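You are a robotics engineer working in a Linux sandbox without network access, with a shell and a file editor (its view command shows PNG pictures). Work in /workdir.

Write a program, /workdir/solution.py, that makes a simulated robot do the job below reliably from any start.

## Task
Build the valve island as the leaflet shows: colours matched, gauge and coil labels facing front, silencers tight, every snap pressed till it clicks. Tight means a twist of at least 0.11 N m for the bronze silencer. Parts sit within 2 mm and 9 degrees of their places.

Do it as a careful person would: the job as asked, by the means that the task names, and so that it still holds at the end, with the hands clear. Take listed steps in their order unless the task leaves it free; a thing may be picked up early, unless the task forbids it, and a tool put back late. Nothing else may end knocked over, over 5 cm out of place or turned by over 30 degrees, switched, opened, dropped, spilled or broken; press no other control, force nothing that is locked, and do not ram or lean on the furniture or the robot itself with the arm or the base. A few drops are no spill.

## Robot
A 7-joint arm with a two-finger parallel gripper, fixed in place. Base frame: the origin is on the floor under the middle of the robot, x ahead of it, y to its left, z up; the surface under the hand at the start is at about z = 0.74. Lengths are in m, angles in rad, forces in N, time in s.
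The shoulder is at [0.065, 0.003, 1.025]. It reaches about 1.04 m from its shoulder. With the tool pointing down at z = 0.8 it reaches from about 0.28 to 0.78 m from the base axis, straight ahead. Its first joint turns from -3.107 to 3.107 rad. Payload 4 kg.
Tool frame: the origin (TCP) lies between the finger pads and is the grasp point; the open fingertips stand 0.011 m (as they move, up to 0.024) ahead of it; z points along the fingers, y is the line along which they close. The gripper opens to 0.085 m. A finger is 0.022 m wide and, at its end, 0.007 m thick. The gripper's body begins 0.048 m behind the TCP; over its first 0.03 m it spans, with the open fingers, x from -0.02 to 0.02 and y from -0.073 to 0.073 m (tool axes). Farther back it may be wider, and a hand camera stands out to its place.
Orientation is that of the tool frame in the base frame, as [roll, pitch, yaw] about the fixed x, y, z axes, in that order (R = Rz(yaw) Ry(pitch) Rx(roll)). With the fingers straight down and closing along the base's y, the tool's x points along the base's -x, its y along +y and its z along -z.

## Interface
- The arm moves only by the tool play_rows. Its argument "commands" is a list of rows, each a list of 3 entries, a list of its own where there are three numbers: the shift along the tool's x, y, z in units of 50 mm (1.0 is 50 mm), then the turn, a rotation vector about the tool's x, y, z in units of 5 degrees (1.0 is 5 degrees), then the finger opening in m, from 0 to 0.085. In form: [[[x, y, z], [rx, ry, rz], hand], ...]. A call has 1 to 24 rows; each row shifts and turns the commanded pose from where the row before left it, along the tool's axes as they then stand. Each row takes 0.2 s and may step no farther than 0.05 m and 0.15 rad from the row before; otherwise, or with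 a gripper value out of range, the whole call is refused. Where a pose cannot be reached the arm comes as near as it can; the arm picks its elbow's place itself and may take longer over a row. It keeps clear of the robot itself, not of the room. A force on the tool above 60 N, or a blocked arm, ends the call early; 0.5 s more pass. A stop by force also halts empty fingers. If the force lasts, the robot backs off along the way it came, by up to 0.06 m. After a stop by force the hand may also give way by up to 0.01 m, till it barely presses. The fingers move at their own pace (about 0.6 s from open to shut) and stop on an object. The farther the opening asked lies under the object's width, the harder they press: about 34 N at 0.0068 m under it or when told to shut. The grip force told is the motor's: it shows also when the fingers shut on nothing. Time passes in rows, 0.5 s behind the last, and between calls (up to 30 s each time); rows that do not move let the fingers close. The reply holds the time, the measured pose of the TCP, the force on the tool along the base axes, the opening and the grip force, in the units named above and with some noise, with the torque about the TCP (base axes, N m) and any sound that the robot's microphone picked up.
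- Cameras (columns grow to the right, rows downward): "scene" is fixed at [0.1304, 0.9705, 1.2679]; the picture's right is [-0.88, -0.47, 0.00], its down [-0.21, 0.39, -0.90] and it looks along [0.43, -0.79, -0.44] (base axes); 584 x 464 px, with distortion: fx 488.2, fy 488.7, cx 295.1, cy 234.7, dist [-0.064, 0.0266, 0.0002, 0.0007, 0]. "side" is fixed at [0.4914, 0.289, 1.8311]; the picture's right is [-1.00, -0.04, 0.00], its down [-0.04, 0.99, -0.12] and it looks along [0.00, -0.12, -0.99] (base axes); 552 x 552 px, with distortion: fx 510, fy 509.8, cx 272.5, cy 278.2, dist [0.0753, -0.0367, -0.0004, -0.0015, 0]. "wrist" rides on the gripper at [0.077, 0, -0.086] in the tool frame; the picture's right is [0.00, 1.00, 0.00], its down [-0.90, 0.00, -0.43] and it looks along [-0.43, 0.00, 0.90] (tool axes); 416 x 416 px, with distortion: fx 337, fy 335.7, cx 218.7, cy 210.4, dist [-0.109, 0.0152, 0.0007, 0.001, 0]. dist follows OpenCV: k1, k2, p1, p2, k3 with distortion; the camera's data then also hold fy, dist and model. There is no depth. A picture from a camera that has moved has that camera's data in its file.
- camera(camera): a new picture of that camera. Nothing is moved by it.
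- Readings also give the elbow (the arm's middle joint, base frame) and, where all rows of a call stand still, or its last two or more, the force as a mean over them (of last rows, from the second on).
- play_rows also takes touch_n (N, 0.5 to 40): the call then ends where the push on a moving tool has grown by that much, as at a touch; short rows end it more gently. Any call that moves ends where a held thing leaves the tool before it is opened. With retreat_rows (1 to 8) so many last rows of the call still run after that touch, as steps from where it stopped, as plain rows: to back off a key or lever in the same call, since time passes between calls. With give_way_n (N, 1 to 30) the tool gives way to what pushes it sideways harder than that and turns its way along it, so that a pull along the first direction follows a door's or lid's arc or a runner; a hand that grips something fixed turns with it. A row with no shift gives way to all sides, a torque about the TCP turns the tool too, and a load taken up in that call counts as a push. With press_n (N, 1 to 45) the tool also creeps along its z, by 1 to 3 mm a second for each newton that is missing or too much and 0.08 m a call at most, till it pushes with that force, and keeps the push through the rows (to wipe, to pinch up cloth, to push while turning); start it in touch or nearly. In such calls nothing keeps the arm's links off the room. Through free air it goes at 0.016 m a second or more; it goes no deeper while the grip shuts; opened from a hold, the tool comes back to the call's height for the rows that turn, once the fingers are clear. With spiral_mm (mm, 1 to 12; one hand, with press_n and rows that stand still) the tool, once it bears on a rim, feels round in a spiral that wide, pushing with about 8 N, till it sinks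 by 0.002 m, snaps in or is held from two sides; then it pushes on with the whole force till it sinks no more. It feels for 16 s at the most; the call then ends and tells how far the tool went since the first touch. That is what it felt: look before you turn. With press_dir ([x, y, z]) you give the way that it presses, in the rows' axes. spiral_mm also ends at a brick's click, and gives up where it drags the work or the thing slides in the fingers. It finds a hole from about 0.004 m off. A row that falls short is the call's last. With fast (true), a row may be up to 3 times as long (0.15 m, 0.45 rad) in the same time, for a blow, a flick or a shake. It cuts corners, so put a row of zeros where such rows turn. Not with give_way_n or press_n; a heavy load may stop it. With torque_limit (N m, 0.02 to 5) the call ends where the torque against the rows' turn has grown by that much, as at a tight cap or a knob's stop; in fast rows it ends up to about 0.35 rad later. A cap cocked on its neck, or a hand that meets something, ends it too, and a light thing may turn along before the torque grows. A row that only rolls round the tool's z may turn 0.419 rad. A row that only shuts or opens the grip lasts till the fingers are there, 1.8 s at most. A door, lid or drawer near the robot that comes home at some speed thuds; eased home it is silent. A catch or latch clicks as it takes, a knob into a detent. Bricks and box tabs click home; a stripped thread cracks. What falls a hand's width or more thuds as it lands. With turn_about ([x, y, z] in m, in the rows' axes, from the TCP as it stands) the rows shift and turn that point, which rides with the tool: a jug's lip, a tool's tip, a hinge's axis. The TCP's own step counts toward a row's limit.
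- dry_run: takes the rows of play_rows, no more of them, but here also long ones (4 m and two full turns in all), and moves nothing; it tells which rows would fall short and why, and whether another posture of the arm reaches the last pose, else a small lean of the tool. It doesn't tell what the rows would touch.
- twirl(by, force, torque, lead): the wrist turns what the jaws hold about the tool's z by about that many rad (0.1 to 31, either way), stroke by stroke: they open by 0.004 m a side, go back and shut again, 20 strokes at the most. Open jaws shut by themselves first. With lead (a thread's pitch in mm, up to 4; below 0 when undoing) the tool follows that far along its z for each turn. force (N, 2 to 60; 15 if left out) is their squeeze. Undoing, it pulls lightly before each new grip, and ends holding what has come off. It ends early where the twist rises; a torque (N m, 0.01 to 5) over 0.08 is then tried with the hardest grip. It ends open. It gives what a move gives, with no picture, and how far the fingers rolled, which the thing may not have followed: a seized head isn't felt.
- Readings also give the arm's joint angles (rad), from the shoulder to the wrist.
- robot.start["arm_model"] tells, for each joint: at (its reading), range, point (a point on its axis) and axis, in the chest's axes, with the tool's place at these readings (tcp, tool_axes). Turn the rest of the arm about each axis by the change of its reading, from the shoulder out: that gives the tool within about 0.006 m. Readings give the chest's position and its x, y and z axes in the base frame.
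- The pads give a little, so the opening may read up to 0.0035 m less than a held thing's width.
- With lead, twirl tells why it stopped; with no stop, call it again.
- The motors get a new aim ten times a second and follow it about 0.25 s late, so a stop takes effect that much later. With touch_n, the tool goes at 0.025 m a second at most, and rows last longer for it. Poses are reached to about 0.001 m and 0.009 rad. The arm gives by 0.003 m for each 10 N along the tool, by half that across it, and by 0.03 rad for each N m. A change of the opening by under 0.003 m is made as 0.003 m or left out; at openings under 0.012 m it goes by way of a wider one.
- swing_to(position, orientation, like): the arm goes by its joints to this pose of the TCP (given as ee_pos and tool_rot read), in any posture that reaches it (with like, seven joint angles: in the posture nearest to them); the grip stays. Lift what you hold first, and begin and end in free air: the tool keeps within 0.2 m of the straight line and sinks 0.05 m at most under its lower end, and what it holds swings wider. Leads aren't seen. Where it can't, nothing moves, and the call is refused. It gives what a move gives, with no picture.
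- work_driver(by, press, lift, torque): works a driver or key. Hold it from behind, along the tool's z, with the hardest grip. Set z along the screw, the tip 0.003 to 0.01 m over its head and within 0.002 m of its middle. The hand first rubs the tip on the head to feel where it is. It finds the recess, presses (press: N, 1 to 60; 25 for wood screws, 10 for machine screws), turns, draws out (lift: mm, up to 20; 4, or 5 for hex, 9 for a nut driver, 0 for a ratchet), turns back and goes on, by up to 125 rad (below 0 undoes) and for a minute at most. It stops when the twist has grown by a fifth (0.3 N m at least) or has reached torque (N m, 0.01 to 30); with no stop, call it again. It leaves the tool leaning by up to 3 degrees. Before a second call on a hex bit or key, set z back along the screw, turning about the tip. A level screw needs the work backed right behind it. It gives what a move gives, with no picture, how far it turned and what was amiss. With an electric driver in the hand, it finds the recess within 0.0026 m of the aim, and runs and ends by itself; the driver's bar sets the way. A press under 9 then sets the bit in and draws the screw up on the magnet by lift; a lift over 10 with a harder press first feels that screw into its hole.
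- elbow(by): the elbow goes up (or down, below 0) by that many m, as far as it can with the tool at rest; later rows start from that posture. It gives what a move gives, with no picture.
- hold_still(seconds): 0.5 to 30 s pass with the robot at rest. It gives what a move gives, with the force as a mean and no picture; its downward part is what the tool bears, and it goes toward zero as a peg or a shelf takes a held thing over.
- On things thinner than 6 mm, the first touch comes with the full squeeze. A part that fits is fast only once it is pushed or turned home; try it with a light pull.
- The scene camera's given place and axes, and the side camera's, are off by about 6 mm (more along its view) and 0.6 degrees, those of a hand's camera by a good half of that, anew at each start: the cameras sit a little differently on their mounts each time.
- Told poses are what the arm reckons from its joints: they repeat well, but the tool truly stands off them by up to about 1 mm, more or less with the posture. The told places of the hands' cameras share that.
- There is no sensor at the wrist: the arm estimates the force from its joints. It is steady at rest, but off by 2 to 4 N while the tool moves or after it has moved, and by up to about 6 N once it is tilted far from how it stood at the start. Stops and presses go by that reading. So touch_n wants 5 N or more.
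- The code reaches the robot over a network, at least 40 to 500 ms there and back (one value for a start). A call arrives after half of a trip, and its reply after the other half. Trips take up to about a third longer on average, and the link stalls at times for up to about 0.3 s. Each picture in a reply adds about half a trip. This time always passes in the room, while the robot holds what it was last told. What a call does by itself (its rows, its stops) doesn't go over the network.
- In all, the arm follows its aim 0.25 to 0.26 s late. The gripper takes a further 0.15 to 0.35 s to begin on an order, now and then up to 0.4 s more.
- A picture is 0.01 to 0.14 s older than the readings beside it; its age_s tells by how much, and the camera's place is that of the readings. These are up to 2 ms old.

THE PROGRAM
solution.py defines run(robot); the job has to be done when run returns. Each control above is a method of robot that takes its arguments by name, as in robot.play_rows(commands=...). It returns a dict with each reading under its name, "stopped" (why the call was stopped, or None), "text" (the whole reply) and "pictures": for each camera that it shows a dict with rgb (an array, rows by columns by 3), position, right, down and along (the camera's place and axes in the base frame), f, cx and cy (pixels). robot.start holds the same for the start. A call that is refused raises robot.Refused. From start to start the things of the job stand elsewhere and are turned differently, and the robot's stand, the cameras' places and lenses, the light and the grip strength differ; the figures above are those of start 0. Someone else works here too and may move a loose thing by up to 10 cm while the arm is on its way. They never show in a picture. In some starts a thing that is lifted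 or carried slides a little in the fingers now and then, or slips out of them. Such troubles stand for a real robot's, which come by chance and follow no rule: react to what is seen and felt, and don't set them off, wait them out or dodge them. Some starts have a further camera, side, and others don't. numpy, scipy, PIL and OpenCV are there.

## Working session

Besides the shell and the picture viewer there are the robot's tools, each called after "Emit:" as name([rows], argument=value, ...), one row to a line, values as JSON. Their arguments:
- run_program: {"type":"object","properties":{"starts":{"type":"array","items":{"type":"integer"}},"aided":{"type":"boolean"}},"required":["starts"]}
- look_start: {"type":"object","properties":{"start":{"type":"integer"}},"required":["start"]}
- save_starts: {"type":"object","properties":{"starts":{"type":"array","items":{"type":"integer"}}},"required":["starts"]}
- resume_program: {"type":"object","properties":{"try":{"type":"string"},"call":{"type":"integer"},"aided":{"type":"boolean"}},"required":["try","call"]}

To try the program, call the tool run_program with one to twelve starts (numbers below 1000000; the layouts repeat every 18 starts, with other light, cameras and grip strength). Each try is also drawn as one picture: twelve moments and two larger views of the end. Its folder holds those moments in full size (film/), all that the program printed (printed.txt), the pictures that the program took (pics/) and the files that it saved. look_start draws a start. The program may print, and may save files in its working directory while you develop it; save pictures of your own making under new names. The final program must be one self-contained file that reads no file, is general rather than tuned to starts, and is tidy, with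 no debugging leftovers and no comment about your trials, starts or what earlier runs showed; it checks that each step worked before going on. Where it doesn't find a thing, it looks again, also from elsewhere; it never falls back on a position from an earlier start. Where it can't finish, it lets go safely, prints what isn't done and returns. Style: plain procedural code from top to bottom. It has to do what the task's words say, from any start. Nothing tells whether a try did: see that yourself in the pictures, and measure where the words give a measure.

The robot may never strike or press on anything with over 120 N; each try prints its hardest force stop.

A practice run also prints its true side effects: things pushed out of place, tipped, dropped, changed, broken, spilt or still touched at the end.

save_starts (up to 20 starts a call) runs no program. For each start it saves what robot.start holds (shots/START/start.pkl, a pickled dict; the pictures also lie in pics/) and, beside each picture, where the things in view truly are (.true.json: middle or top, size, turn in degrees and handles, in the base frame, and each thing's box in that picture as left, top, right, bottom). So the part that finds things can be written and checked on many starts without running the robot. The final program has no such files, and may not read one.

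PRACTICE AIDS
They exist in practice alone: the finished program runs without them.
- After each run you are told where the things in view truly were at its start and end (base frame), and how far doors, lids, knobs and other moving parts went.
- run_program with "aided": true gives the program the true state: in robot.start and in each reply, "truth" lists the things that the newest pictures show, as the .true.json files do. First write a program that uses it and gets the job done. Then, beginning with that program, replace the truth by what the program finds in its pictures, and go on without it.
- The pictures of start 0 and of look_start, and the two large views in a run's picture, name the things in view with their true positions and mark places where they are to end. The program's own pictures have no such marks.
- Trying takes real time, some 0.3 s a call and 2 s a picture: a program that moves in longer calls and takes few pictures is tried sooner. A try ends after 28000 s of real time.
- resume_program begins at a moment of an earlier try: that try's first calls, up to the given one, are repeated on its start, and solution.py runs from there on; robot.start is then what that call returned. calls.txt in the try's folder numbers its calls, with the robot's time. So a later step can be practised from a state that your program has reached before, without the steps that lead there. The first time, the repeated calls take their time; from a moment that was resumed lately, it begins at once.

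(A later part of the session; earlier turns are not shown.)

View /workdir/v/a.png

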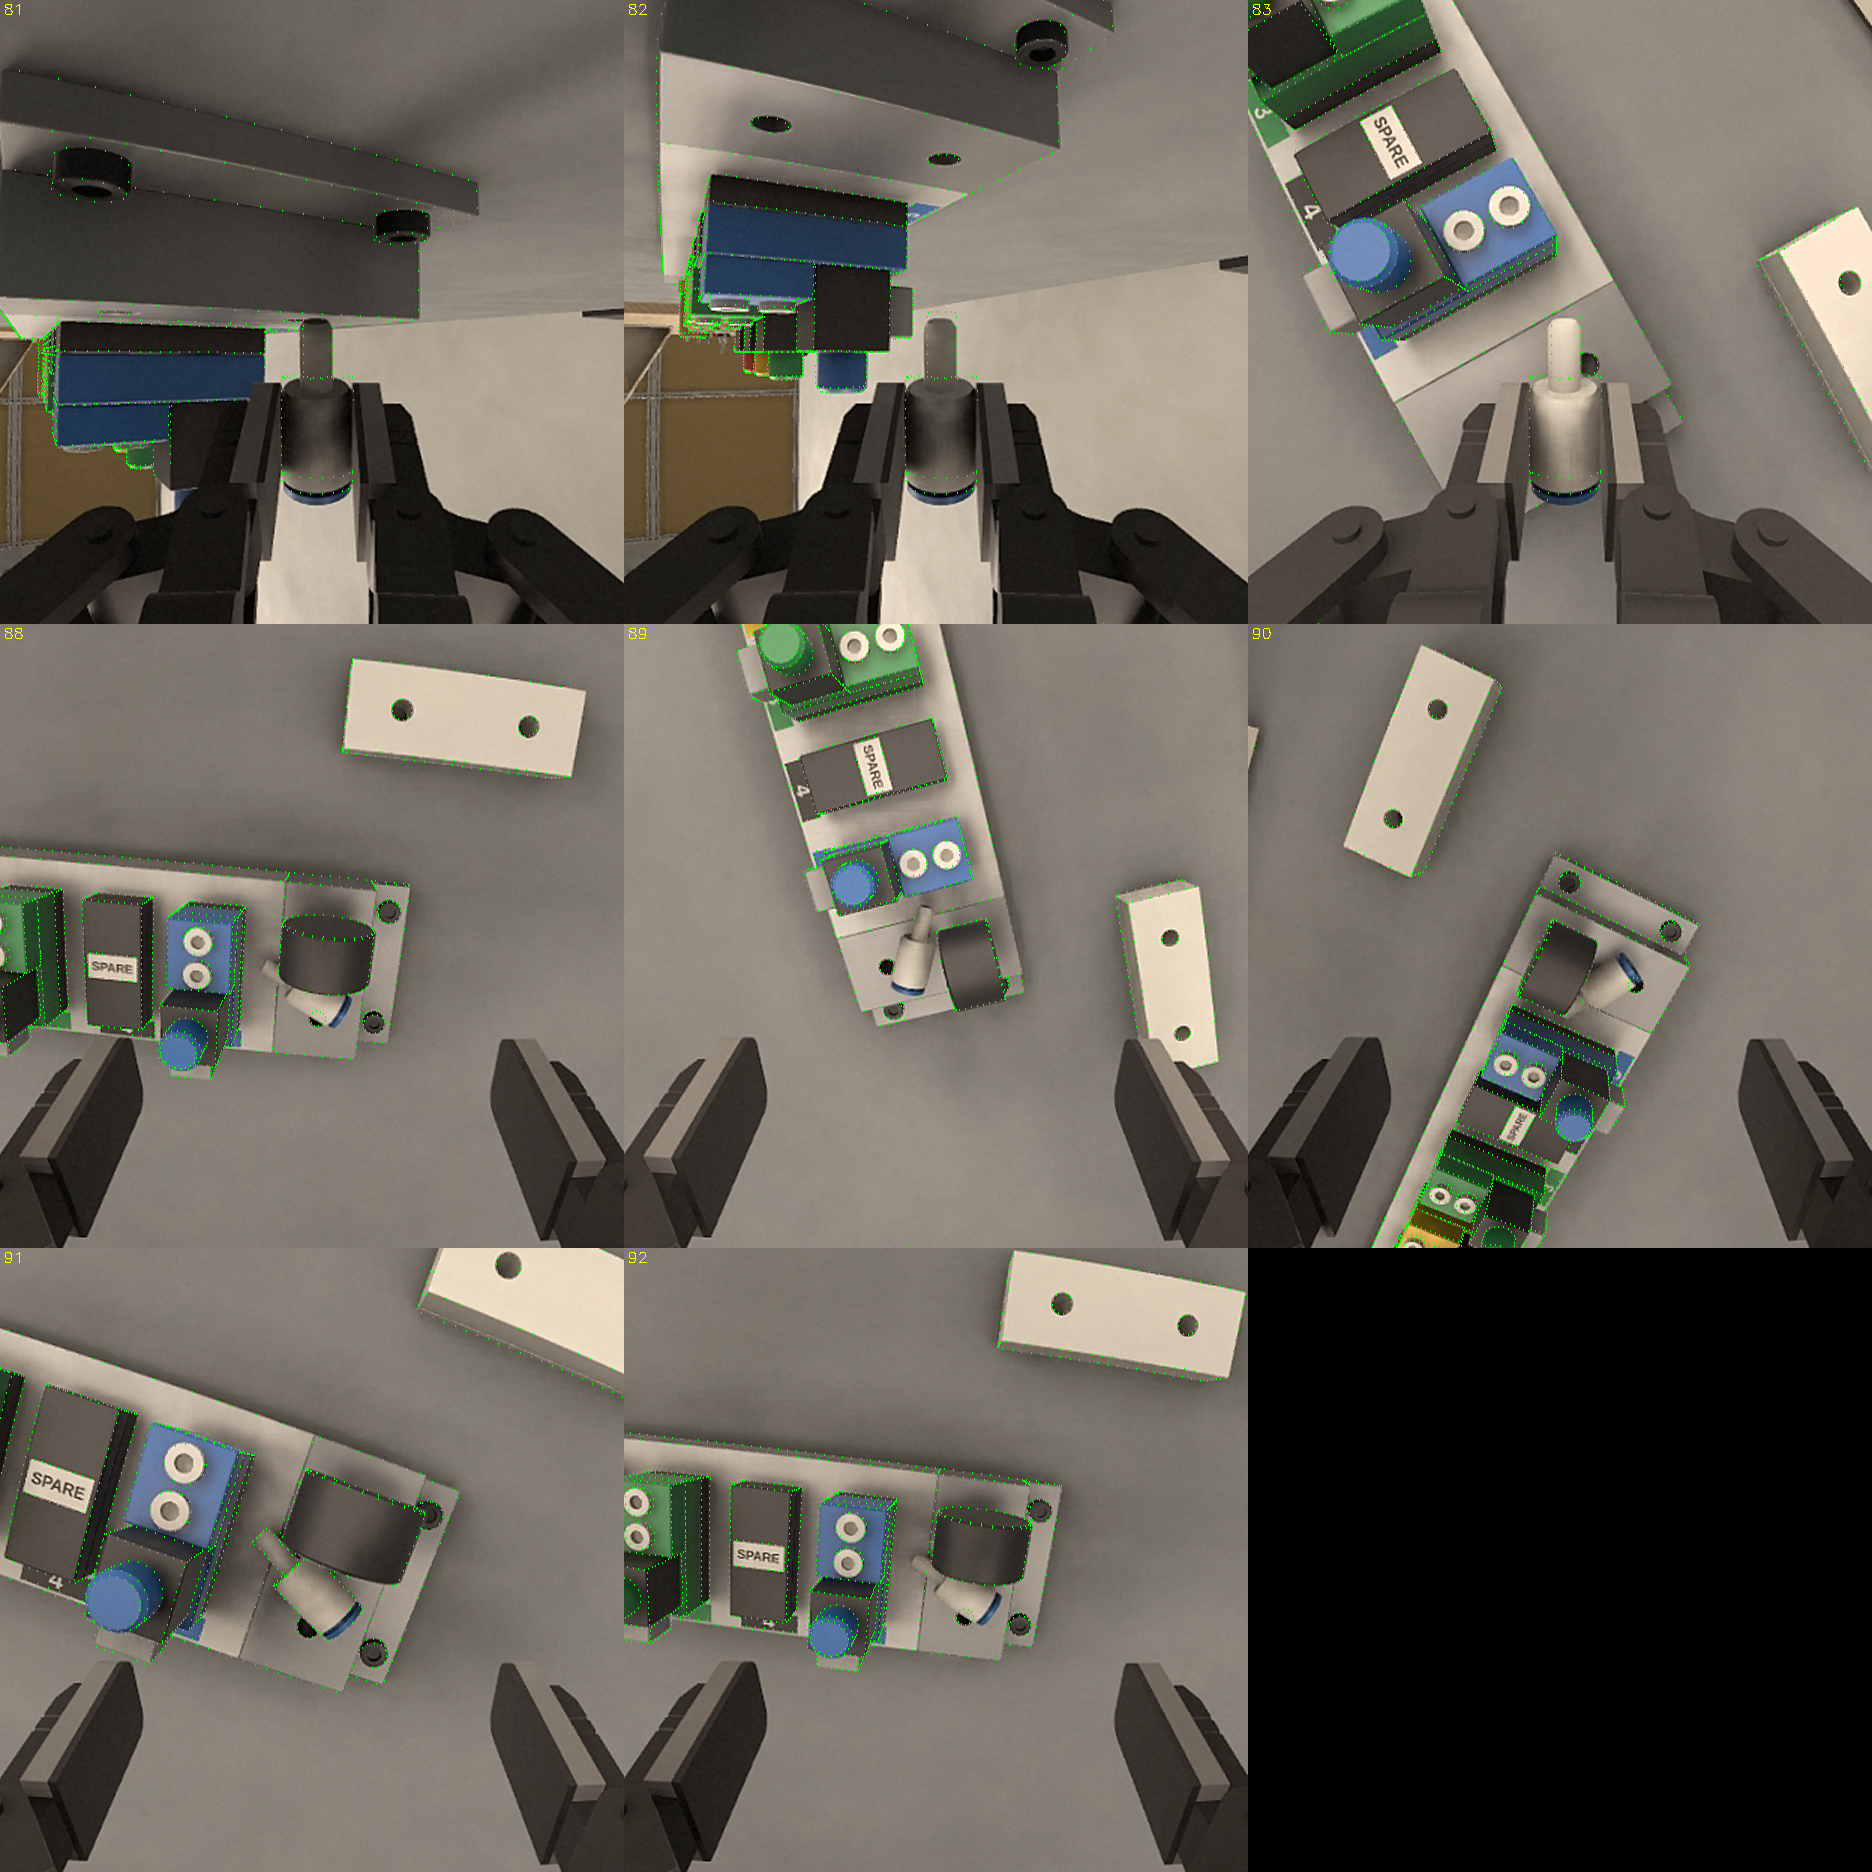

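```bash
cd /workdir && sed -n 272,296p src/f_world.py && cat src/g_plan.py
```

```text
    guesses.sort(key=lambda g: -g[0])
    return [a for score, a in guesses[:5] if score > max(0, 0.6 * guesses[0][0])]


def blobs_of(view, paint, free, level):
    """Patches of a paint among the free pixels: their area in square metres, their middle pixel and their place."""
    gain = view["gains"][PAINT_INDEX[paint]]
    patch = ((gain[1] > 30) & free).astype(np.uint8)
    count, _, stats, centres = cv2.connectedComponentsWithStats(cv2.morphologyEx(patch, cv2.MORPH_OPEN, np.ones((3, 3))))
    if count < 2:
        return []
    places = on_level(view, centres[1:], level)
    areas = stats[1:, 4] * (np.linalg.norm(places - view["pose"][:3, 3], axis=1) / view["lens"][0, 0]) ** 2
    return [b for b in zip(areas, centres[1:], places) if b[0] > 40 * MM ** 2]


def find_rail(views):
    """The rail is known by its red and its blue label, four stations apart; returns whether it was found."""
    rail, level = STATE["things"]["rail"], STATE["bench"] + RAIL_TOP * MM
    red, blue = ([b[2] for v in views for b in blobs_of(v, c, ~cover_of(v, v["hand"]), level) if b[0] < 900 * MM ** 2]
                 for c in ("red", "blue"))
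    best = (0.3, None)
    for a, b in [(a, b) for a in red for b in blue if abs(np.linalg.norm(a - b) - 0.184) < 0.012]:
        guess = pose((a + b) / 2, [0, 0, np.arctan2(*(b - a)[1::-1])]) @ pose([0, 40 * MM, -RAIL_TOP * MM])
        best = max(best, (colour_match(dict(rail, pose=guess), views, [])[0], guess), key=lambda g: g[0])
# ---------------------------------------------------------------- room for the hand

MAP_CORNER, MAP_SIZE = np.array([-0.1, -1.0]), np.array([1500, 2200])
TALLEST_PART, TRAVEL_MARGIN = 60 * MM, 12


def cells_of(points):
    return np.clip((points[:, :2] - MAP_CORNER) / MM + 0.5, 0, MAP_SIZE - 1).astype(np.int32)


def height_map(margin, but=None):
    """How high things stand over each square mm of the bench, when they are widened by a margin in mm."""
    heights = np.full(MAP_SIZE[::-1], STATE["bench"], np.float32)
    things = [t for t in STATE["things"].values() if t["pose"] is not None and t is not but]
    solids = [carry_points(t["pose"], q["corners"]) for t in things for q in t["shape"]["solids"] if not q["flat"]]
    for corners in sorted(solids, key=lambda c: c[:, 2].max()):
        outline = cv2.convexHull(cells_of(corners))
        cv2.fillConvexPoly(heights, outline, corners[:, 2].max())
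        cv2.polylines(heights, [outline], True, corners[:, 2].max(), 2 * margin)
    return heights


def headroom(heights, tool, points):
    """By how much points that ride with the tool stand above the map."""
    points = carry_points(tool, points)
    x, y = cells_of(points).T
    return (points[:, 2] - heights[y, x]).min()


def moving_points():
    """Points of the hand and of what it holds, in the tool frame."""
    held = STATE["held"]
    if held:
        skin = np.vstack([held["shape"]["skin"], held["shape"]["corners"]])
        return np.vstack([hand_shape(held["width"])["points"], carry_points(held["in_hand"], skin)])
    return np.vstack([hand_shape(opening)["points"] for opening in (0.02, FULL_OPENING)])


def way_between(start, goal):
    """Poses along a straight line, turning the way round that the wrist allows; every fourth is a row's end."""
    headings = [bearing_of(a[:3, 3]) + wrapped(heading_of(a) - bearing_of(a[:3, 3])) for a in (start, goal)]
    first, last = (pose(turn=[0, 0, -h]) @ placed(a, 0) for a, h in zip((start, goal), headings))
    tilt, turn, shift = turn_of(last @ inverse(first)), headings[1] - headings[0], (goal - start)[:3, 3]
    rows = int(max(np.linalg.norm(shift) / 0.04, np.hypot(turn, np.linalg.norm(tilt)) / 0.13)) + 1
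    return [pose(start[:3, 3] + s * shift, [0, 0, headings[0] + s * turn]) @ pose(turn=s * tilt) @ first
            for s in np.arange(1, 4 * rows + 1) / (4 * rows)]


def lifted_clear(way, heights, points):
    """The ends of the way's rows, lifted so that the hand rises, passes over everything and sinks again."""
    needed = np.array([a[2, 3] + max(0, TRAVEL_MARGIN * MM - headroom(heights, a, points)) for a in way])
    levels = np.array([needed[max(0, k - 3):k + 4].max() for k in range(0, len(way), 4)])
    levels = np.minimum(np.maximum.accumulate(levels), np.maximum.accumulate(levels[::-1])[::-1])
    return [raised(a, level - a[2, 3]) for a, level in zip(way[::4], levels)] + [raised(way[-1], needed[-1] - way[-1][2, 3])]


def travel(goal):
    """Takes the tool to the goal, or as low above it as is safe; gently with a part, and opening if it has none."""
    heights, points = np.maximum(height_map(TRAVEL_MARGIN), STATE["bench"] + TALLEST_PART), moving_points()
    start = STATE["tool"]
    middle = (start + goal)[:3, 3] / 2
    nearer = pose(STATE["shoulder"], [0, 0, bearing_of(middle)]) @ pose([0.45, 0, 0])
    heading = np.mean([wrapped(heading_of(a) - bearing_of(a[:3, 3])) for a in (start, goal)]) + bearing_of(middle)
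    via = tool_pose([*nearer[:2, 3], middle[2]], heading)
    way = lifted_clear([start] + way_between(start, goal), heights, points)
    if not all(in_reach(a) for a in way[2:-2]):
        log("  detour")  #DEV
        way = lifted_clear([start] + way_between(start, via) + way_between(via, goal), heights, points)
    if way[0][2, 3] > start[2, 3] + 4 * MM:
        move(raised(start, min(way[0][2, 3] - start[2, 3], 0.02)), step=0.01)
        move(way[0], step=0.025)
    if not STATE["held"]:
        STATE["opening"] = FULL_OPENING
    reply = move(*way[1:], step=0.022 if STATE["held"] else 0.045)
    off = inverse(way[-1]) @ STATE["tool"]
    if np.linalg.norm(off[:3, 3]) > 0.012 or np.linalg.norm(turn_of(off)) > 0.06:
        raise Trouble(f"the arm did not get there ({reply['stopped']})")


# ---------------------------------------------------------------- choosing a grasp

# From roomy to tight: how much wider than the part the fingers open, their margin to other things, and the cost.
FITS = [(12, 5, 0.0), (9, 3, 0.5), (7, 2, 1.2), (5, 1, 3.0)]
STEEPEST, STOP_COST = 62 * DEG, 4.0
GRASPS = {}


def grasps_of(thing):
    """All ways to hold a part, as poses of the tool in the part's frame."""
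    if thing["kind"] not in GRASPS:
        s, grasps = thing["shape"], GRASPS.setdefault(thing["kind"], [])
        for axis, width, points, deepest, cost in KINDS[thing["kind"]]["grips"]:
            closing, first, second = np.roll(np.eye(3), -axis, 0)
            hand = hand_shape((width + FITS[-1][0]) * MM)["points"]
            hand = hand[hand[:, 2] > -0.085]
            angles, depths = np.arange(24) * 15 * DEG, range(deepest, -1, -3)
            for angle, flip, rank, depth in product(angles, (1, -1), range(len(points)), depths):
                along = np.cos(angle) * first + np.sin(angle) * second
                tool = pose(np.array(points[rank]) * MM + along * (depth * MM - tip_reach(width * MM)))
                tool[:3, :3] = np.c_[np.cross(flip * closing, along), flip * closing, along]
                bite = depth + 11 * min(abs(np.sin(angle)), abs(np.cos(angle)))
                x, y, z = carry_points(inverse(tool), s["skin"]).T / MM
                under_pads = (np.abs(x) < 11) & (np.abs(y) > width / 2 - 0.6) & (z < tip_reach(width * MM) / MM)
                if (bite >= 3 and s["skin_area"][under_pads].sum() > 50 * MM ** 2
                        and distance_to(s, carry_points(tool, hand)).min() > 1 * MM):
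                    grasps.append({"tool": tool, "width": width * MM,
                                   "cost": cost + 0.4 * rank + (deepest - depth) ** 2 / 40})
    return GRASPS[thing["kind"]]


def tool_cost(tool, width, maps, steepest=STEEPEST):
    """How awkward it is to have the hand at a pose round a part of this width, and how far it can open there."""
    lean = np.arccos(min(1, -tool[2, 2]))
    if lean < steepest and abs(tool[2, 1]) < 0.4 and in_reach(tool) and in_reach(raised(tool, 0.07)):
        twist = wrapped(heading_of(tool) - bearing_of(tool[:3, 3]))
        for (spare, _, cost), heights in zip(FITS, maps):
            if all(headroom(heights, tool, hand_shape(w)["points"]) > 1.4 * MM for w in (width, width + spare * MM)):
                return cost + (lean / 0.6) ** 2 + (twist / 2.5) ** 2 + 10 * tool[2, 1] ** 2, width + spare * MM
    return np.inf, width


def ways_to_hold(thing, at, maps, steepest=STEEPEST):
    """For each grasp, the cost of using it on the part at a pose, the opening and that pose; round parts may spin."""
    grasps = grasps_of(thing)
    costs, details = np.full(len(grasps), np.inf), [None] * len(grasps)
    axes = np.array([g["tool"][:3, :3] for g in grasps])
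    for spin in np.arange(24) * 15 * DEG if KINDS[thing["kind"]]["round"] else [0]:
        a = at @ pose(turn=[0, 0, spin])
        rise = a[2, :3] @ axes
        for k in np.flatnonzero((rise[:, 2] < -np.cos(steepest)) & (np.abs(rise[:, 1]) < 0.4)):
            cost, opening = tool_cost(a @ grasps[k]["tool"], grasps[k]["width"], maps, steepest)
            if cost < costs[k]:
                costs[k], details[k] = cost, (a, opening)
    return costs, details


def cost_of_coming(thing, tool):
    """The cost of turning the hand to a pose, and of taking a part there in a way that has failed before."""
    turns = [np.linalg.norm(turn_of(inverse(a) @ tool)) for a in [STATE["tool"]] + thing["misses"]]
    return 0.15 * turns[0] + np.exp(-np.array(turns[1:])).sum()


def free_site(thing):
    """A place on the bench, in easy reach and far from other things, where a part can be set down."""
    room = cv2.distanceTransform((height_map(1, thing) < STATE["bench"] + 1 * MM).astype(np.uint8), cv2.DIST_L2, 5) * MM
    spots = np.array([pose(turn=[0, 0, bearing])[:3, 0] * radius + STATE["shoulder"]
                      for bearing in np.arange(-44, 59, 2) * DEG for radius in np.arange(0.36, 0.6, 0.02)])
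    spots[:, 2] = STATE["bench"]
    spots = spots[on_work_area(spots) & (spots[:, 0] > 0.34)]
    x, y = cells_of(spots).T
    radius = np.linalg.norm((spots - STATE["shoulder"])[:, :2], axis=1)
    return spots[np.argmax(np.minimum(room[y, x], 0.1) - 0.15 * np.abs(radius - 0.48)
                           - 0.05 * np.linalg.norm(spots - middle_of(thing), axis=1))]


def pinch_of(thing, tool, width):
    """Centres the fingers on a part: the tool's pose, the width between the pads, and how much a small miss changes that."""
    x, y, z = carry_points(inverse(tool) @ thing["pose"], thing["shape"]["skin"]).T
    beyond = np.maximum(np.abs(x) - 11 * MM, z - tip_reach(width))
    least, between, most = (y[beyond <= max(miss * MM, beyond.min())] for miss in (-2, 0, 2))
    return tool @ pose([0, (between.min() + between.max()) / 2, 0]), np.ptp(between), np.ptp(most) - np.ptp(least)


def plan_rough_move(thing, maps):
    """Where no proper grasp has room: a pinch across the part's middle that takes it to a free site as it lies."""
    points = carry_points(thing["pose"], thing["shape"]["skin"])
    narrowest = min(grip[1] for grip in KINDS[thing["kind"]]["grips"]) * MM
    middle, site, best = np.average(points, 0, thing["shape"]["skin_area"]), free_site(thing), (np.inf, None)
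    foot, swing = np.array([*middle[:2], points[:, 2].min()]), bearing_of(site) - bearing_of(middle)
    carries = [pose(site, [0, 0, swing + turn * DEG]) @ pose(-foot) for turn in (0, 50, -50, 100, -100, 150, -150)]
    headings, leans = range(-180, 180, 10), range(-45, 61, 15)
    for heading, lean, aside, depth in product(headings, leans, (0, 5, -5), (7, 4, 1, -0.5, -2, -4)):
        tool = tool_pose(middle, heading * DEG, lean * DEG) @ pose([aside * MM, 0, depth * MM - tip_reach(narrowest)])
        tool, width, doubt = pinch_of(thing, tool, narrowest)
        grasp = inverse(thing["pose"]) @ tool
        cost, opening = tool_cost(tool, width, maps)
        cost += 40 * width + 700 * doubt + 0.1 * abs(aside) + (7 - depth) ** 2 / 20 + cost_of_coming(thing, tool)
        if (cost < best[0] and width < 0.072 and headroom(maps[-1], tool, hand_shape(narrowest)["points"]) > 1 * MM
                and distance_to(thing["shape"], carry_points(grasp, hand_shape(opening)["points"])).min() > 0):
            carry = next((c for c in carries if np.isfinite(tool_cost(c @ tool, width, maps)[0])), None)
            if carry is not None:
                best = (cost, {"grasp": grasp, "width": narrowest, "widest": opening, "home": False, "steady": True,
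                               "from": thing["pose"], "opening": opening, "to": carry @ thing["pose"], "release": opening})
                best[1]["cost"] = cost + 100  #DEV
    return best[1]


def stops_of(thing, seat):
    """Poses in which a part can be let go on its way, each with the pose in which it then comes to rest."""
    kind, site, stops = KINDS[thing["kind"]], free_site(thing), []
    for side in kind["stops"]:
        rest = max(kind["rests"], key=lambda r: np.dot(r, side))
        for turn in [0] if kind["round"] and side in (DOWN, TOP) else np.arange(8) * 45 * DEG:
            if side == DOWN and "stand" in kind:
                stops.append([seat @ pose(turn=[0, 0, turn])] * 2)
            else:
                stops.append([resting(thing["shape"], s, turn_of(seat)[2] + turn, site) for s in (side, rest)])
    return stops


def plan_move(thing, seat):
    """The best next move for a part: to its seat, or to a stop from which it can be taken better.

    The plan holds the grasp, the part's poses before and after, the fingers' openings at both ends, whether the move
    takes the part home, and whether it stays as it is let go. Without a seat the part is only moved out of the way.
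    None if the fingers have no room."""
    grasps = grasps_of(thing)
    maps = [height_map(margin, thing) for _, margin, _ in FITS]
    if seat is None:
        return plan_rough_move(thing, maps)
    own = np.array([g["cost"] for g in grasps])
    start, picks = ways_to_hold(thing, thing["pose"], maps)
    for k in np.flatnonzero(np.isfinite(start)):
        start[k] += own[k] + cost_of_coming(thing, picks[k][0] @ grasps[k]["tool"])
    steepest = STEEPEST if thing["kind"] in ("silencer", "gauge", "fitting") else 32 * DEG
    end, details = ways_to_hold(thing, seat, maps, steepest)
    totals, ends, steady = [start + 1.5 * end + (np.inf if thing["unread"] else 0)], [details], [True]
    if totals[0].min() > STOP_COST + 2 and np.isfinite(start).any():
        put, take = [], []
        for released, settled in stops_of(thing, seat):
            costs, details = ways_to_hold(thing, released, maps)
            ends.append(details)
            steady.append(np.allclose(released, settled))
            put.append(costs + STOP_COST)
            take.append(own + (costs if steady[-1] else ways_to_hold(thing, settled, maps)[0]))
        between = np.array([np.min(costs + put, 1) for costs in take])
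        onward = np.min(take + 1.5 * end, 1)
        for _ in range(2):
            onward = np.minimum(onward, (between + onward).min(1))
        totals += list(start + put + onward[:, None])
    stop, k = np.unravel_index(np.argmin(totals), np.shape(totals))
    if not np.isfinite(totals[stop][k]):
        return plan_rough_move(thing, maps)
    return {"grasp": grasps[k]["tool"], "width": grasps[k]["width"], "widest": grasps[k]["width"] + 2.5 * MM,
            "from": picks[k][0], "opening": picks[k][1], "to": ends[stop][k][0], "release": ends[stop][k][1],
            "cost": totals[stop][k],  #DEV
            "home": stop == 0, "steady": steady[stop]}
```

```bash
cd /workdir && cat src/e_arm.py src/x_miss.py src/dev.py build.py ed.py; cat t_662d.py
```

```text
# ---------------------------------------------------------------- the arm

STATE = {}
CAMERA_ON_TOOL = pose([0.077, 0, -0.087], [0, -0.4445, 0]) @ pose(turn=[0, 0, 90 * DEG])


class Trouble(Exception):
    """A step did not work; it may be tried again."""


def listen(reply):
    """Counts the clicks of parts that go home and the pops of parts that come loose."""
    heard = str(reply.get("heard"))
    STATE["clicks"] += "snap" in heard or "click" in heard
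    STATE["pops"] += "pop" in heard


def take_reading(reply):
    """Notes what the robot tells, and raises Trouble if the fingers have lost their part."""
    STATE["tool"] = pose(reply["ee_pos"], Rotation.from_euler("xyz", reply["tool_rot"]).as_rotvec())
    STATE["width"] = reply["width"]
    listen(reply)
    dev_reading(reply)  #DEV
    held = STATE["held"]
    if held and reply["width"] < held["width"] - 6.5 * MM:
        held.update(last=STATE["tool"][:3, 3], fallen=True)
        STATE["held"] = None
        raise Trouble("it slipped out of the fingers")
    return reply


def measure_arm(start):
    """Takes the shoulder's place and the lengths of the arm's parts from the robot's own data."""
    model = start["arm_model"]
    points = np.array(model["point"])
    chest = np.array(start["chest position"])
    STATE["shoulder"] = chest + np.array(start["chest axes"]).T @ np.array([*points[0, :2], points[1, 2]])
    STATE["lengths"] = [np.linalg.norm(a - b) for a, b in
                        [(points[1], points[3]), (points[3], points[5]), (points[5], np.array(model["tcp"]))]]


def tool_pose(position, heading, lean=0.0):
    """Fingers down with the camera's side towards heading; lean swings the fingertips to that side."""
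    return pose(position, [0, 0, heading]) @ pose(turn=[0, -lean, 0]) @ pose(turn=[np.pi, 0, 0])


def heading_of(tool):
    return np.arctan2(tool[0, 1], -tool[1, 1])


def bearing_of(point):
    return np.arctan2(*(point[:2] - STATE["shoulder"][:2])[::-1])


def posture_for(tool):
    """The joint angles with the elbow straight up, or None if the wrist is out of reach."""
    upper, fore, hand = STATE["lengths"]
    wrist = tool[:3, 3] - hand * tool[:3, 2] - STATE["shoulder"]
    span = np.linalg.norm(wrist)
    if not 0.27 < span < upper + fore - 0.012:
        return None
    bearing = np.arctan2(wrist[1], wrist[0])
    elbow = np.arccos((span ** 2 - upper ** 2 - fore ** 2) / (2 * upper * fore))
    shoulder = np.arccos(wrist[2] / span) - np.arctan2(fore * np.sin(elbow), upper + fore * np.cos(elbow))
    forearm = pose(turn=[0, 0, bearing]) @ pose(turn=[0, shoulder + elbow, 0])
    local = forearm[:3, :3].T @ tool[:3, :3]
    roll = np.arctan2(local[1, 2], local[0, 2])
    roll = wrapped(2 * roll) / 2
    local = pose(turn=[0, 0, -roll])[:3, :3] @ local
    bend = np.arctan2(local[0, 2], local[2, 2])
    return np.array([bearing, shoulder, 0, elbow, roll, bend, np.arctan2(-local[1, 0], -local[1, 1])])


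def in_reach(tool):
    joints = posture_for(tool)
    return (joints is not None and 0.2 < joints[5] < 1.95 and abs(joints[6]) < 2.85
            and abs(wrapped(heading_of(tool) - bearing_of(tool[:3, 3]))) < 2.85)


def rows_through(poses, opening, step=0.045, turn=0.14):
    """The rows that take the tool in straight lines from where it is through the poses."""
    rows, here = [], STATE["tool"]
    for goal in poses:
        shift, rotation = goal[:3, 3] - here[:3, 3], turn_of(inverse(here) @ goal)
        n = max(1, int(np.ceil(max(np.linalg.norm(shift) / step, np.linalg.norm(rotation) / turn))))
        for k in range(n):
            axes = (here @ pose(turn=rotation * k / n))[:3, :3]
            rows.append([(shift @ axes / n / 0.05).tolist(), (rotation / n / (5 * DEG)).tolist(), opening])
        here = goal
    return rows


def still_rows(count):
    return [[[0, 0, 0], [0, 0, 0], STATE["opening"]]] * count


def play(rows, **options):
    """Plays the rows, 24 to a call, until one of the calls is stopped."""
    for k in range(0, len(rows), 24):
        reply = take_reading(STATE["robot"].play_rows(commands=rows[k:k + 24], **options))
        if reply["stopped"]:
            break
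    return reply


def move(*poses, step=0.045, turn=0.14, **options):
    return play(rows_through(poses, STATE["opening"], step, turn), **options)


def move_exactly(goal):
    """The joints stick a little, so the last of the way is made up in small corrections."""
    for _ in range(4):
        if np.linalg.norm((STATE["tool"] - goal)[:2, 3]) > 0.3 * MM:
            play(rows_through([goal], STATE["opening"], 0.015) + still_rows(1))


def lower_to(goal, force=8, step=5 * MM):
    """Goes down to the goal unless something is touched before; returns how far above it the tool ends."""
    move(goal, step=step, touch_n=force)
    return STATE["tool"][2, 3] - goal[2, 3]


def press_down(force, rows=6, slant=0.33, **options):
    """Pushes straight down. The arm bends outward under a load, so it has to creep on a slant towards the shoulder."""
    inward = unit((STATE["shoulder"] - STATE["tool"][:3, 3]) * [1, 1, 0])
    way = unit(slant * inward - UP) @ STATE["tool"][:3, :3]
    return play(still_rows(rows), press_n=force, press_dir=way.tolist(), **options)


def sink(force):
    """Lets the tool sink under a light push until something bears it."""
    for _ in range(5):
        height = STATE["tool"][2, 3]
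        press_down(force, 5, slant=0)
        if height - STATE["tool"][2, 3] < 1 * MM:
            return


def set_fingers(opening):
    STATE["opening"] = float(np.clip(opening, 0, FULL_OPENING))
    return play(still_rows(3))


def swing_to_any(goals):
    """Goes through free air to the first of the poses that the arm accepts, in the posture that the plans assume."""
    for goal in goals:
        angles = Rotation.from_matrix(goal[:3, :3]).as_euler("xyz").tolist()
        like = (posture_for(goal) * [1, 1, 1, 1, -1, 1, -1]).tolist()
        try:
            take_reading(STATE["robot"].swing_to(position=goal[:3, 3].tolist(), orientation=angles, like=like))
            return
        except STATE["robot"].Refused as refusal:
            print(f"A swing was refused: {refusal}.")


def tool_for_view(target, heading, lean, distance):
    """The tool's pose from which the camera looks straight at the target."""
    tool = tool_pose([0, 0, 0], heading, lean)
    return placed(tool, target - carry_points(tool @ STATE["camera"], [0, 0, distance]))




_aim_at, _take_hold = aim_at, take_hold
def rng():
    if "rng" not in DEV:
        DEV["rng"] = np.random.default_rng(int(STATE["robot"].start["pictures"]["wrist"]["rgb"].sum())); DEV["missed"] = set()
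    return DEV["rng"]
def aim_at(seat, at, view):
    r, at = rng(), _aim_at(seat, at, view)
    if seat["name"] not in DEV["missed"] and (r.random() < 0.5 or seat["kind"] in ("fitting", "gauge")):
        a = r.uniform(0, 6.3); d = r.uniform(2.0, 3.5) * MM * np.array([np.cos(a), np.sin(a), 0])
        log("MISS", seat["name"], d / MM); at = pose(d) @ at
    DEV["missed"].add(seat["name"])
    return at
def take_hold(thing, plan):
    _take_hold(thing, plan)
    r = rng()
    if thing["kind"] == "fitting" and "dropped" not in DEV and abs(plan["from"][2, 2]) < 0.2:
        maps = [height_map(m, thing) for _, m, _ in FITS]
        for _ in range(300):
            to = on_rail(r.uniform(122, 150), r.uniform(-25, 25), RAIL_TOP + 3)[:3, 3]
            foot = np.array([*carry_points(plan["from"], thing["shape"]["middle"])[:2], STATE["bench"]])
            at = pose(to, [0, 0, r.uniform(0, 6.3)]) @ pose(-foot) @ plan["from"]
            if np.isfinite(tool_cost(at @ plan["grasp"], plan["width"], maps)[0]) and headroom(maps[0], at, thing["shape"]["corners"]) > 0: break
        else: return
        DEV["dropped"] = True
        travel(at @ plan["grasp"]); line_up(at @ plan["grasp"]); lower_to(at @ plan["grasp"])
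        log("DROP", thing["name"], carry_points(inverse(on_rail(0, 0, 0)) @ at, thing["shape"]["middle"]) / MM)
        o = STATE["opening"]; STATE["opening"] = 0.03; play(still_rows(3)); move(raised(STATE["tool"], 0.03), step=0.01); STATE["opening"] = o; play(still_rows(4))
import pickle, time  #DEV
DEV = {"n": 0, "tag": "", "t0": time.time(), "truth": {}}  #DEV
def dev_reading(r):  #DEV
    DEV["reply"] = r  #DEV
    if r.get("heard") or (r.get("stopped") and "changed by as much as was asked" not in r["stopped"]): log("   .", r.get("heard") or "", (r.get("stopped") or "")[:150], "w", r["width"], r["ee_pos"])  #DEV
def dev_keep(picture, view):  #DEV
    DEV["n"] += 1; view["n"] = DEV["n"]  #DEV
    world = {k: (t["pose"], t["sure"], t["fixed"], t["fallen"]) for k, t in STATE.get("things", {}).items()}  #DEV
    pickle.dump(dict(picture=picture, tool=view["tool"], width=STATE["width"], camera=STATE["camera"], truth=DEV.get("cam", {}).get("truth"), world=world, held=(STATE["held"]["name"], STATE["held"].get("in_hand")) if STATE.get("held") else None, bench=STATE.get("bench"), t=DEV["reply"]["t"], joints=DEV["reply"].get("joint angles")), open(f"v{DEV['n']:03d}.pkl", "wb"))  #DEV
def log(*a):  #DEV
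    with np.printoptions(suppress=True, precision=4, linewidth=200):  #DEV
        print(f"[{DEV['reply']['t']:.0f}s v{DEV['n']}]", *a, file=DEV.setdefault("f", open("log.txt", "a")), flush=True)  #DEV
def tell(tag, goal=None):  #DEV
    r = DEV["reply"]  #DEV
    skip = ("t", "ee_pos", "tool_rot", "ft_force", "ft_torque", "width", "finger_force", "joint angles", "elbow", "chest position", "chest axes", "text", "pictures", "truth", "joints allow a turn about the tool's z of", "mean force", "heard")  #DEV
    log("   ", tag, ((STATE["tool"] - goal)[:3, 3] / MM).round(1) if goal is not None else "", "F", np.round(r["ft_force"]), "w", round(r["width"] / MM, 1), r["finger_force"], {k: v for k, v in r.items() if k not in skip and not k.startswith("stopped") and v is not None} or "", "stop" if r.get("stopped") else "")  #DEV
def ecs(t): return "e/c/s " + " ".join(f"{t[k]:.2f}" for k in ("edges", "colours", "seen"))  #DEV
def dev_accept(thing, t):  #DEV
    log("  found", thing["name"], middle_of(t), "up", t["pose"][2, :3].round(2), "yaw", round(np.arctan2(t["pose"][1, 0], t["pose"][0, 0]) / DEG), ecs(t))  #DEV
def dev_lost(thing, t):  #DEV
    log("  lost", thing["name"], middle_of(t), ecs(t))  #DEV
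def dev_tool(a): return f"h{heading_of(a) / DEG:.0f} l{np.arcsin(np.clip(a[2, 0], -1, 1)) / DEG:.0f}"  #DEV
def dev_plan(thing, p):  #DEV
    tip = carry_points(p["grasp"], [0, 0, tip_reach(p["width"])]) / MM  #DEV
    log("  plan", thing["name"], middle_of(thing), f"cost {p['cost']:.1f} w{p['width'] / MM:.0f} tip", tip.round(), dev_tool(p["from"] @ p["grasp"]), f"o{p['opening'] / MM:.0f} ->", "home" if p["home"] else (p["to"][:3, 3].round(2), p["to"][2, :3].round(1)), dev_tool(p["to"] @ p["grasp"]), f"o{p['release'] / MM:.0f}")  #DEV
def dev_grip(thing, trial, view, edges, alls):  #DEV
    a = inverse(view["tool"]) @ trial["pose"]; m = thing["shape"]["middle"]  #DEV
    log("  grip", round(edges, 2), ((carry_points(a, m) - carry_points(thing["in_hand"], m)) / MM).round(1), (turn_of(a @ inverse(thing["in_hand"])) / DEG).round(1), "w", STATE["width"], np.round(alls, 2))  #DEV
def dev_check(thing, t):  #DEV
    log("  check", ecs(t), ((middle_of(t) - middle_of(thing)) / MM).round(1), (turn_of(t["pose"] @ inverse(thing["pose"])) / DEG).round(1))  #DEV
import sys,re
def build(parts,dev=True):
    t=''.join(open('/workdir/src/'+p+'.py').read() for p in parts)
    if not dev: t=''.join(l for l in t.splitlines(True) if '#DEV' not in l)
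    return t
BASE=['a_head','a2_paint','b_solid','c_kit','d_vision']
ALL=BASE+['e_arm','f_world','g_plan','dev','h_job']
if __name__=='__main__':
    open('/workdir/solution.py','w').write(build(ALL+sys.argv[2:],sys.argv[1]=='dev'))
def sub(path, a, b, count=1):
    path='/workdir/src/'+path+'.py'
    s=open(path).read(); assert a in s, (path, a); open(path,'w').write(s.replace(a,b) if count==0 else s.replace(a,b,count))
def func(path, name, new):
    import re
    path='/workdir/src/'+path+'.py'
    s=open(path).read(); i=s.index('def '+name+'('); m=re.search(r'\n\n\n(?=\S)',s[i:]); j=i+m.start()+1 if m else len(s)
    open(path,'w').write(s[:i]+new.lstrip('\n')+s[j:])
from off import *
import time, dv
dv.dev_accept=lambda thing,t: print('  found',thing['name'],(carry_points(inverse(on_rail(0,0,0)),middle_of(t))/MM).round(1),t['pose'][2,:3].round(2),round(t['edges'],2),round(t['colours'],2),t['seen'])
views={n:offline('024_start662607','023_start662607',n,79) for n in (628,631,638,641,644,649,652,655,658,661,664,726,729,732)}
th=STATE['things']['fitting']
for grp in [(638,641,644),(726,729,732),(649,652,655,658,661,664),(628,631)]:
    th.update(pose=None,sure=False,fallen=True)
    vs=[views[n] for n in grp]; t0=time.time()
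    g=guesses_on_rail(th,vs,height_map(1,th)); print(grp,[tuple((carry_points(inverse(on_rail(0,0,0))@a,th['shape']['middle'])[:2]/MM).round().astype(int).tolist()) for a in g])
    print('   ',[(round(float(t['edges']),2),round(float(t['colours']),2),bool(collides(t))) for t in [assess(th,assess(th,a,vs,FREE)['pose'],vs,FREE) for a in g]])
    find_fallen(th,vs); print('  time',round(time.time()-t0,1))
    if th['sure']: keep=th['pose']
for n,v in views.items():
    t=assess(th,keep,[v]); print(n,round(t['edges'],2),round(t['colours'],2),round(t['seen'],2),is_convincing(t),end=' | ')
```

```bash
cd /workdir && grep -n "def assess" -A26 src/f_world.py; grep -n "def fitting_shape" -A12 src/c_kit.py; cat src/d_vision.py; cat src/a2_paint.py
```

```text
227:def assess(thing, at, views, spread=FLAT):
228-    """Fits the thing to the pictures from a first pose, and rates the fit by edges and colours.
229-
230-    A white part that has fallen among other things is brighter than they are, as it throws its shadow on them."""
231-    trial = dict(thing, pose=at)
232-    others = [dict(t, shadowed=thing["fallen"] and thing["paint"] == "white") for t in neighbours(trial)]
233-    views = [v for v in views if in_sight(trial, v)]
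234-    if len(views) > 3:
235-        views = clearest_first(views, trial, others)[:3]
236-    trial["edges"] = refine(trial, views, others, spread, reaches=(5, 3, 1.5) if spread is FLAT else (10, 6, 3, 1.5))
237-    trial["colours"], trial["seen"] = colour_match(trial, views, others)
238-    trial["merit"] = trial["edges"] + trial["colours"]
239-    return trial
240-
241-
242-def is_convincing(trial):
243-    return trial["seen"] > 0.45 and trial["edges"] > 0.5 and trial["colours"] > 0.3 and trial["merit"] > 1.1
244-
245-
246-def collides(trial):
247-    """Whether a thing at this pose would lie within another."""
248-    points = carry_points(trial["pose"], trial["shape"]["skin"] - 2.5 * MM * trial["shape"]["skin_normal"])
249-    return any(np.mean(distance_to(t["shape"], carry_points(inverse(t["pose"]), points)) < 0) > 0.05
250-               for t in neighbours(trial, trial["shape"]["radius"])
251-               if "stand" not in KINDS[trial["kind"]] or t["kind"] != "holder")
252-
253-
68:def fitting_shape():
69-    return shape([cylinder(0, 0, 3.7, -16.8, 0, "white", sides=12), cylinder(0, 0, 9.25, 0, 24, "white"),
70-                  cylinder(0, 0, 8.9, 24, 28, "blue"), cylinder(0, 0, 4.9, 28, 28 + FILM, "navy", sides=12)])
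71-
72-
73-def holder_shape():
74-    holes = [cylinder(x, 0, 4.6, HOLDER_TOP, HOLDER_TOP + FILM, "hole", sides=12) for x in HOLDER_HOLES]
75-    return shape([box(-55, 55, -20, 20, 0, HOLDER_TOP, "white")] + holes, 5 * MM)
76-
77-
78-def leaflet_shape():
79-    strip = np.array([(0, 3), (14.85, 28.7), (18.35, 25.7), (3.5, 0)])
80-    return shape([prism(strip + (14.85 * k, 25.7 * k), -210, 210, "white", axis=0) for k in range(10)], 20 * MM)
# ---------------------------------------------------------------- pictures

def make_view(picture):
    """A picture with its lens and the camera's told pose."""
    told = np.eye(4)
    told[:3, :3] = Rotation.from_matrix(np.array([picture[k] for k in ("right", "down", "along")]).T).as_matrix()
    told[:3, 3] = picture["position"]
    lens = np.array([[picture["f"], 0, picture["cx"]], [0, picture.get("fy", picture["f"]), picture["cy"]], [0, 0, 1]])
    rgb = cv2.GaussianBlur(np.asarray(picture["rgb"], np.float32), (0, 0), 0.7)
    return {"rgb": rgb, "colour": rgb / np.median(rgb[::4, ::4], (0, 1)), "lens": lens, "told": told, "pose": told,
            "dist": np.array(picture.get("dist", [0] * 5), float), "hand": []}


def project(view, points, camera=None):
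    """The pixels of points of the base frame."""
    camera = view["pose"] if camera is None else camera
    local = (points - camera[:3, 3]) @ camera[:3, :3]
    depth = np.maximum(local[..., 2], 1e-3)
    x, y = np.clip(local[..., 0] / depth, -1.3, 1.3), np.clip(local[..., 1] / depth, -1.3, 1.3)
    k1, k2, p1, p2, k3 = view["dist"]
    r2 = np.minimum(x * x + y * y, 1.3)
    radial = 1 + r2 * (k1 + r2 * (k2 + r2 * k3))
    u = x * radial + 2 * p1 * x * y + p2 * (r2 + 2 * x * x)
    v = y * radial + p1 * (r2 + 2 * y * y) + 2 * p2 * x * y
    lens = view["lens"]
    return np.stack([lens[0, 0] * u + lens[0, 2], lens[1, 1] * v + lens[1, 2]], -1)


def rays_of(view, pixels):
    flat = cv2.undistortPointsIter(np.array(pixels, float).reshape(-1, 1, 2), view["lens"], view["dist"], None, None,
                                   (cv2.TERM_CRITERIA_COUNT, 12, 0)).reshape(-1, 2)
    return unit(np.c_[flat, np.ones(len(flat))]) @ view["pose"][:3, :3].T


def on_level(view, pixels, height):
    """Where the rays of pixels meet a level plane."""
    rays, eye = rays_of(view, pixels), view["pose"][:3, 3]
    return eye + rays * ((height - eye[2]) / np.minimum(rays[:, 2], -0.05))[:, None]


def inside_picture(view, pixels, margin):
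    rows, columns = view["rgb"].shape[:2]
    return np.all((pixels > margin) & (pixels < np.array([columns, rows]) - 1 - margin), -1)


def sample(image, pixels):
    """The image at pixels given as an array of n x m x 2."""
    return cv2.remap(image, pixels.astype(np.float32), None, cv2.INTER_LINEAR, borderMode=cv2.BORDER_REPLICATE)


def shaded(paint, normal):
    """The colour, relative to the bench top, that a face of this paint and normal should have."""
    up = np.clip(normal[..., 2:], 0, 1)
    return PAINT_SIDE[paint] + up * (PAINT_TOP[paint] - PAINT_SIDE[paint])


def edge_marks(view, thing, others, reach):
    """Finds the thing's edges in the picture, within reach pixels of where its pose puts them."""
    s, a, eye = thing["shape"], thing["pose"], view["pose"][:3, 3]
    towards = carry_points(inverse(a), eye) - s["edge"]
    left, right = np.sum(towards * s["edge_left"], 1) > 0, np.sum(towards * s["edge_right"], 1) > 0
    points = carry_points(a, s["edge"])
    pixels = project(view, points)
    index = np.flatnonzero(np.where(s["edge_smooth"], left != right, left | right) & inside_picture(view, pixels, 4))
    if len(index) == 0:
        return None
    points, pixels = points[index], pixels[index]
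    along = (project(view, points + 0.1 * MM * s["edge_along"][index] @ a[:3, :3].T) - pixels) / (0.1 * MM)
    across = unit(along)[:, ::-1] * [-1, 1]
    rays = np.vstack([unit(points - eye), rays_of(view, pixels - across), rays_of(view, pixels + across)])
    depth, paint, normal = cast([thing] + others + view["hand"], eye, rays)
    colour = shaded(paint, normal).reshape(3, -1, 3)
    step = colour[2] - colour[1]
    contrast = np.linalg.norm(step, axis=1)
    keep = (depth[:len(index)] > np.linalg.norm(points - eye, axis=1) - 0.3 * MM) & (contrast > 0.12)
    for shift in (-2.5, 2.5):
        keep &= cast(view["hand"], eye, rays_of(view, pixels + shift * across))[0] > np.linalg.norm(points - eye, axis=1)
    if not keep.any():
        return None
    length = (np.linalg.norm(along, axis=1) * s["edge_length"][index])[keep]
    index, pixels, across, step, contrast = index[keep], pixels[keep], across[keep], step[keep], contrast[keep]
    offsets = np.arange(-reach - 1.5, reach + 1.6, 0.5)
    line = pixels[:, None] + offsets[None, :, None] * across[:, None]
    aside = (across[:, ::-1] * [1, -1] * np.minimum(length / 3, 1.5)[:, None])[:, None]
    profile = sum(sample(view["colour"], line + k * aside) for k in (-1, 0, 1)) / 3
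    profile = np.einsum("nmc,nc->nm", profile, step / contrast[:, None])
    slope, offsets = (profile[:, 4:] - profile[:, :-4]) / 2, offsets[2:-2]
    inner = slope[:, 1:-1]
    peak = (inner >= slope[:, :-2]) & (inner > slope[:, 2:]) & (inner > np.maximum(0.015, 0.05 * contrast)[:, None])
    merit = np.sqrt(np.clip(inner / (0.25 * contrast[:, None]), 0, 1)) * np.exp(-0.5 * (offsets[1:-1] / reach) ** 2)
    best = (merit * peak).argmax(1) + 1
    rows = np.arange(len(best))
    found = peak[rows, best - 1]
    before, here, after = slope[rows, best - 1], slope[rows, best], slope[rows, best + 1]
    offset = offsets[best] + 0.25 * (before - after) / np.minimum(before - 2 * here + after, -1e-6)
    offset = np.where(found, offset, 0)
    share = np.minimum(length, 6) / 6
    return {"view": view, "index": index, "points": s["edge"][index], "across": across, "offset": offset,
            "goal": np.sum(pixels * across, 1) + offset, "found": found, "share": share * np.minimum(contrast / 0.5, 1),
            "weight": found * share * np.clip(here / 0.08, 0, 1) ** 2}


def mark_errors(marks, a, camera=None):
    """How many pixels the edges of a thing at pose a lie beside their marks."""
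    return np.sum(project(marks["view"], carry_points(a, marks["points"]), camera) * marks["across"], 1) - marks["goal"]


def settle(errors, weight, spread, start, tolerance):
    """Robust least squares: parameters that are drawn to 0 with their spread and make the errors small."""
    x = start.copy()
    probes = np.eye(len(x)) * 1e-5
    base = errors(x)
    slopes = np.stack([(errors(x + p) - base) / 1e-5 for p in probes], 1)
    change = np.zeros(len(x))
    for width in (3 * tolerance, 2 * tolerance, tolerance, tolerance, tolerance):
        miss = base + slopes @ change
        w = weight / (1 + (miss / width) ** 2) ** 2 / 0.7 ** 2
        change = -np.linalg.solve(slopes.T @ (slopes * w[:, None]) + np.diag(spread ** -2.0),
                                  slopes.T @ (w * base) + x / spread ** 2)
    return x + change


def refine(thing, views, others, spread, frame=None, reaches=(6, 4, 2.5, 1.5)):
    """Moves the thing until its edges lie on those of the pictures; returns the share of edges that do.

    spread tells how far it may shift along and turn about the axes of frame."""
    first = thing["pose"]
    frame = placed(np.eye(4) if frame is None else frame, carry_points(first, thing["shape"]["middle"]))
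    within = inverse(frame) @ first
    x, agreement = np.zeros(6), 0.0
    for reach in reaches:
        marks = [m for m in (edge_marks(v, thing, others, reach) for v in views) if m]
        if not marks:
            return 0.0

        def errors(y):
            return np.concatenate([mark_errors(m, frame @ pose(y[:3], y[3:]) @ within) for m in marks])

        weight, share, found = (np.concatenate([m[k] for m in marks]) for k in ("weight", "share", "found"))
        x = settle(errors, weight, np.array(spread), x, max(0.8, reach / 3))
        thing["pose"] = frame @ pose(x[:3], x[3:]) @ within
        agreement = np.sum(share * (found & (np.abs(errors(x)) < 1.0))) / np.sum(share)
    return agreement


# ---------------------------------------------------------------- paints

# Red, green and blue relative to the bench top, of a face that looks up and of one that looks sideways.
PAINTS = {
    "bench": ((1.0, 1.0, 1.0), (1.0, 1.0, 1.0)),
    "black": ((0.58, 0.56, 0.55), (0.23, 0.22, 0.22)),
    "hole": ((0.12, 0.12, 0.12), (0.1, 0.1, 0.1)),
    "gasket": ((0.64, 0.62, 0.62), (0.4, 0.4, 0.4)),
    "red": ((1.65, 0.55, 0.5), (0.77, 0.24, 0.22)),
    "yellow": ((1.94, 1.56, 0.51), (0.83, 0.64, 0.17)),
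    "green": ((0.56, 1.2, 0.72), (0.22, 0.52, 0.31)),
    "blue": ((0.57, 0.92, 1.5), (0.22, 0.41, 0.72)),
    "navy": ((0.42, 0.6, 0.95), (0.12, 0.22, 0.38)),
    "white": ((1.8, 1.73, 1.65), (0.95, 0.92, 0.88)),
    "dial": ((1.8, 1.73, 1.65), (1.29, 1.25, 1.19)),
    "alloy": ((1.79, 1.75, 1.74), (0.66, 0.65, 0.64)),
    "grey": ((1.3, 1.28, 1.27), (0.56, 0.55, 0.55)),
    "steel": ((1.35, 1.33, 1.3), (0.8, 0.8, 0.78)),
    "bronze": ((1.28, 0.94, 0.55), (0.89, 0.65, 0.37)),
    "brass": ((1.7, 1.3, 0.55), (1.2, 0.92, 0.4)),
}
PAINT_INDEX = {name: i for i, name in enumerate(PAINTS)}
PAINT_TOP, PAINT_SIDE = np.array(list(PAINTS.values())).transpose(1, 0, 2)
```

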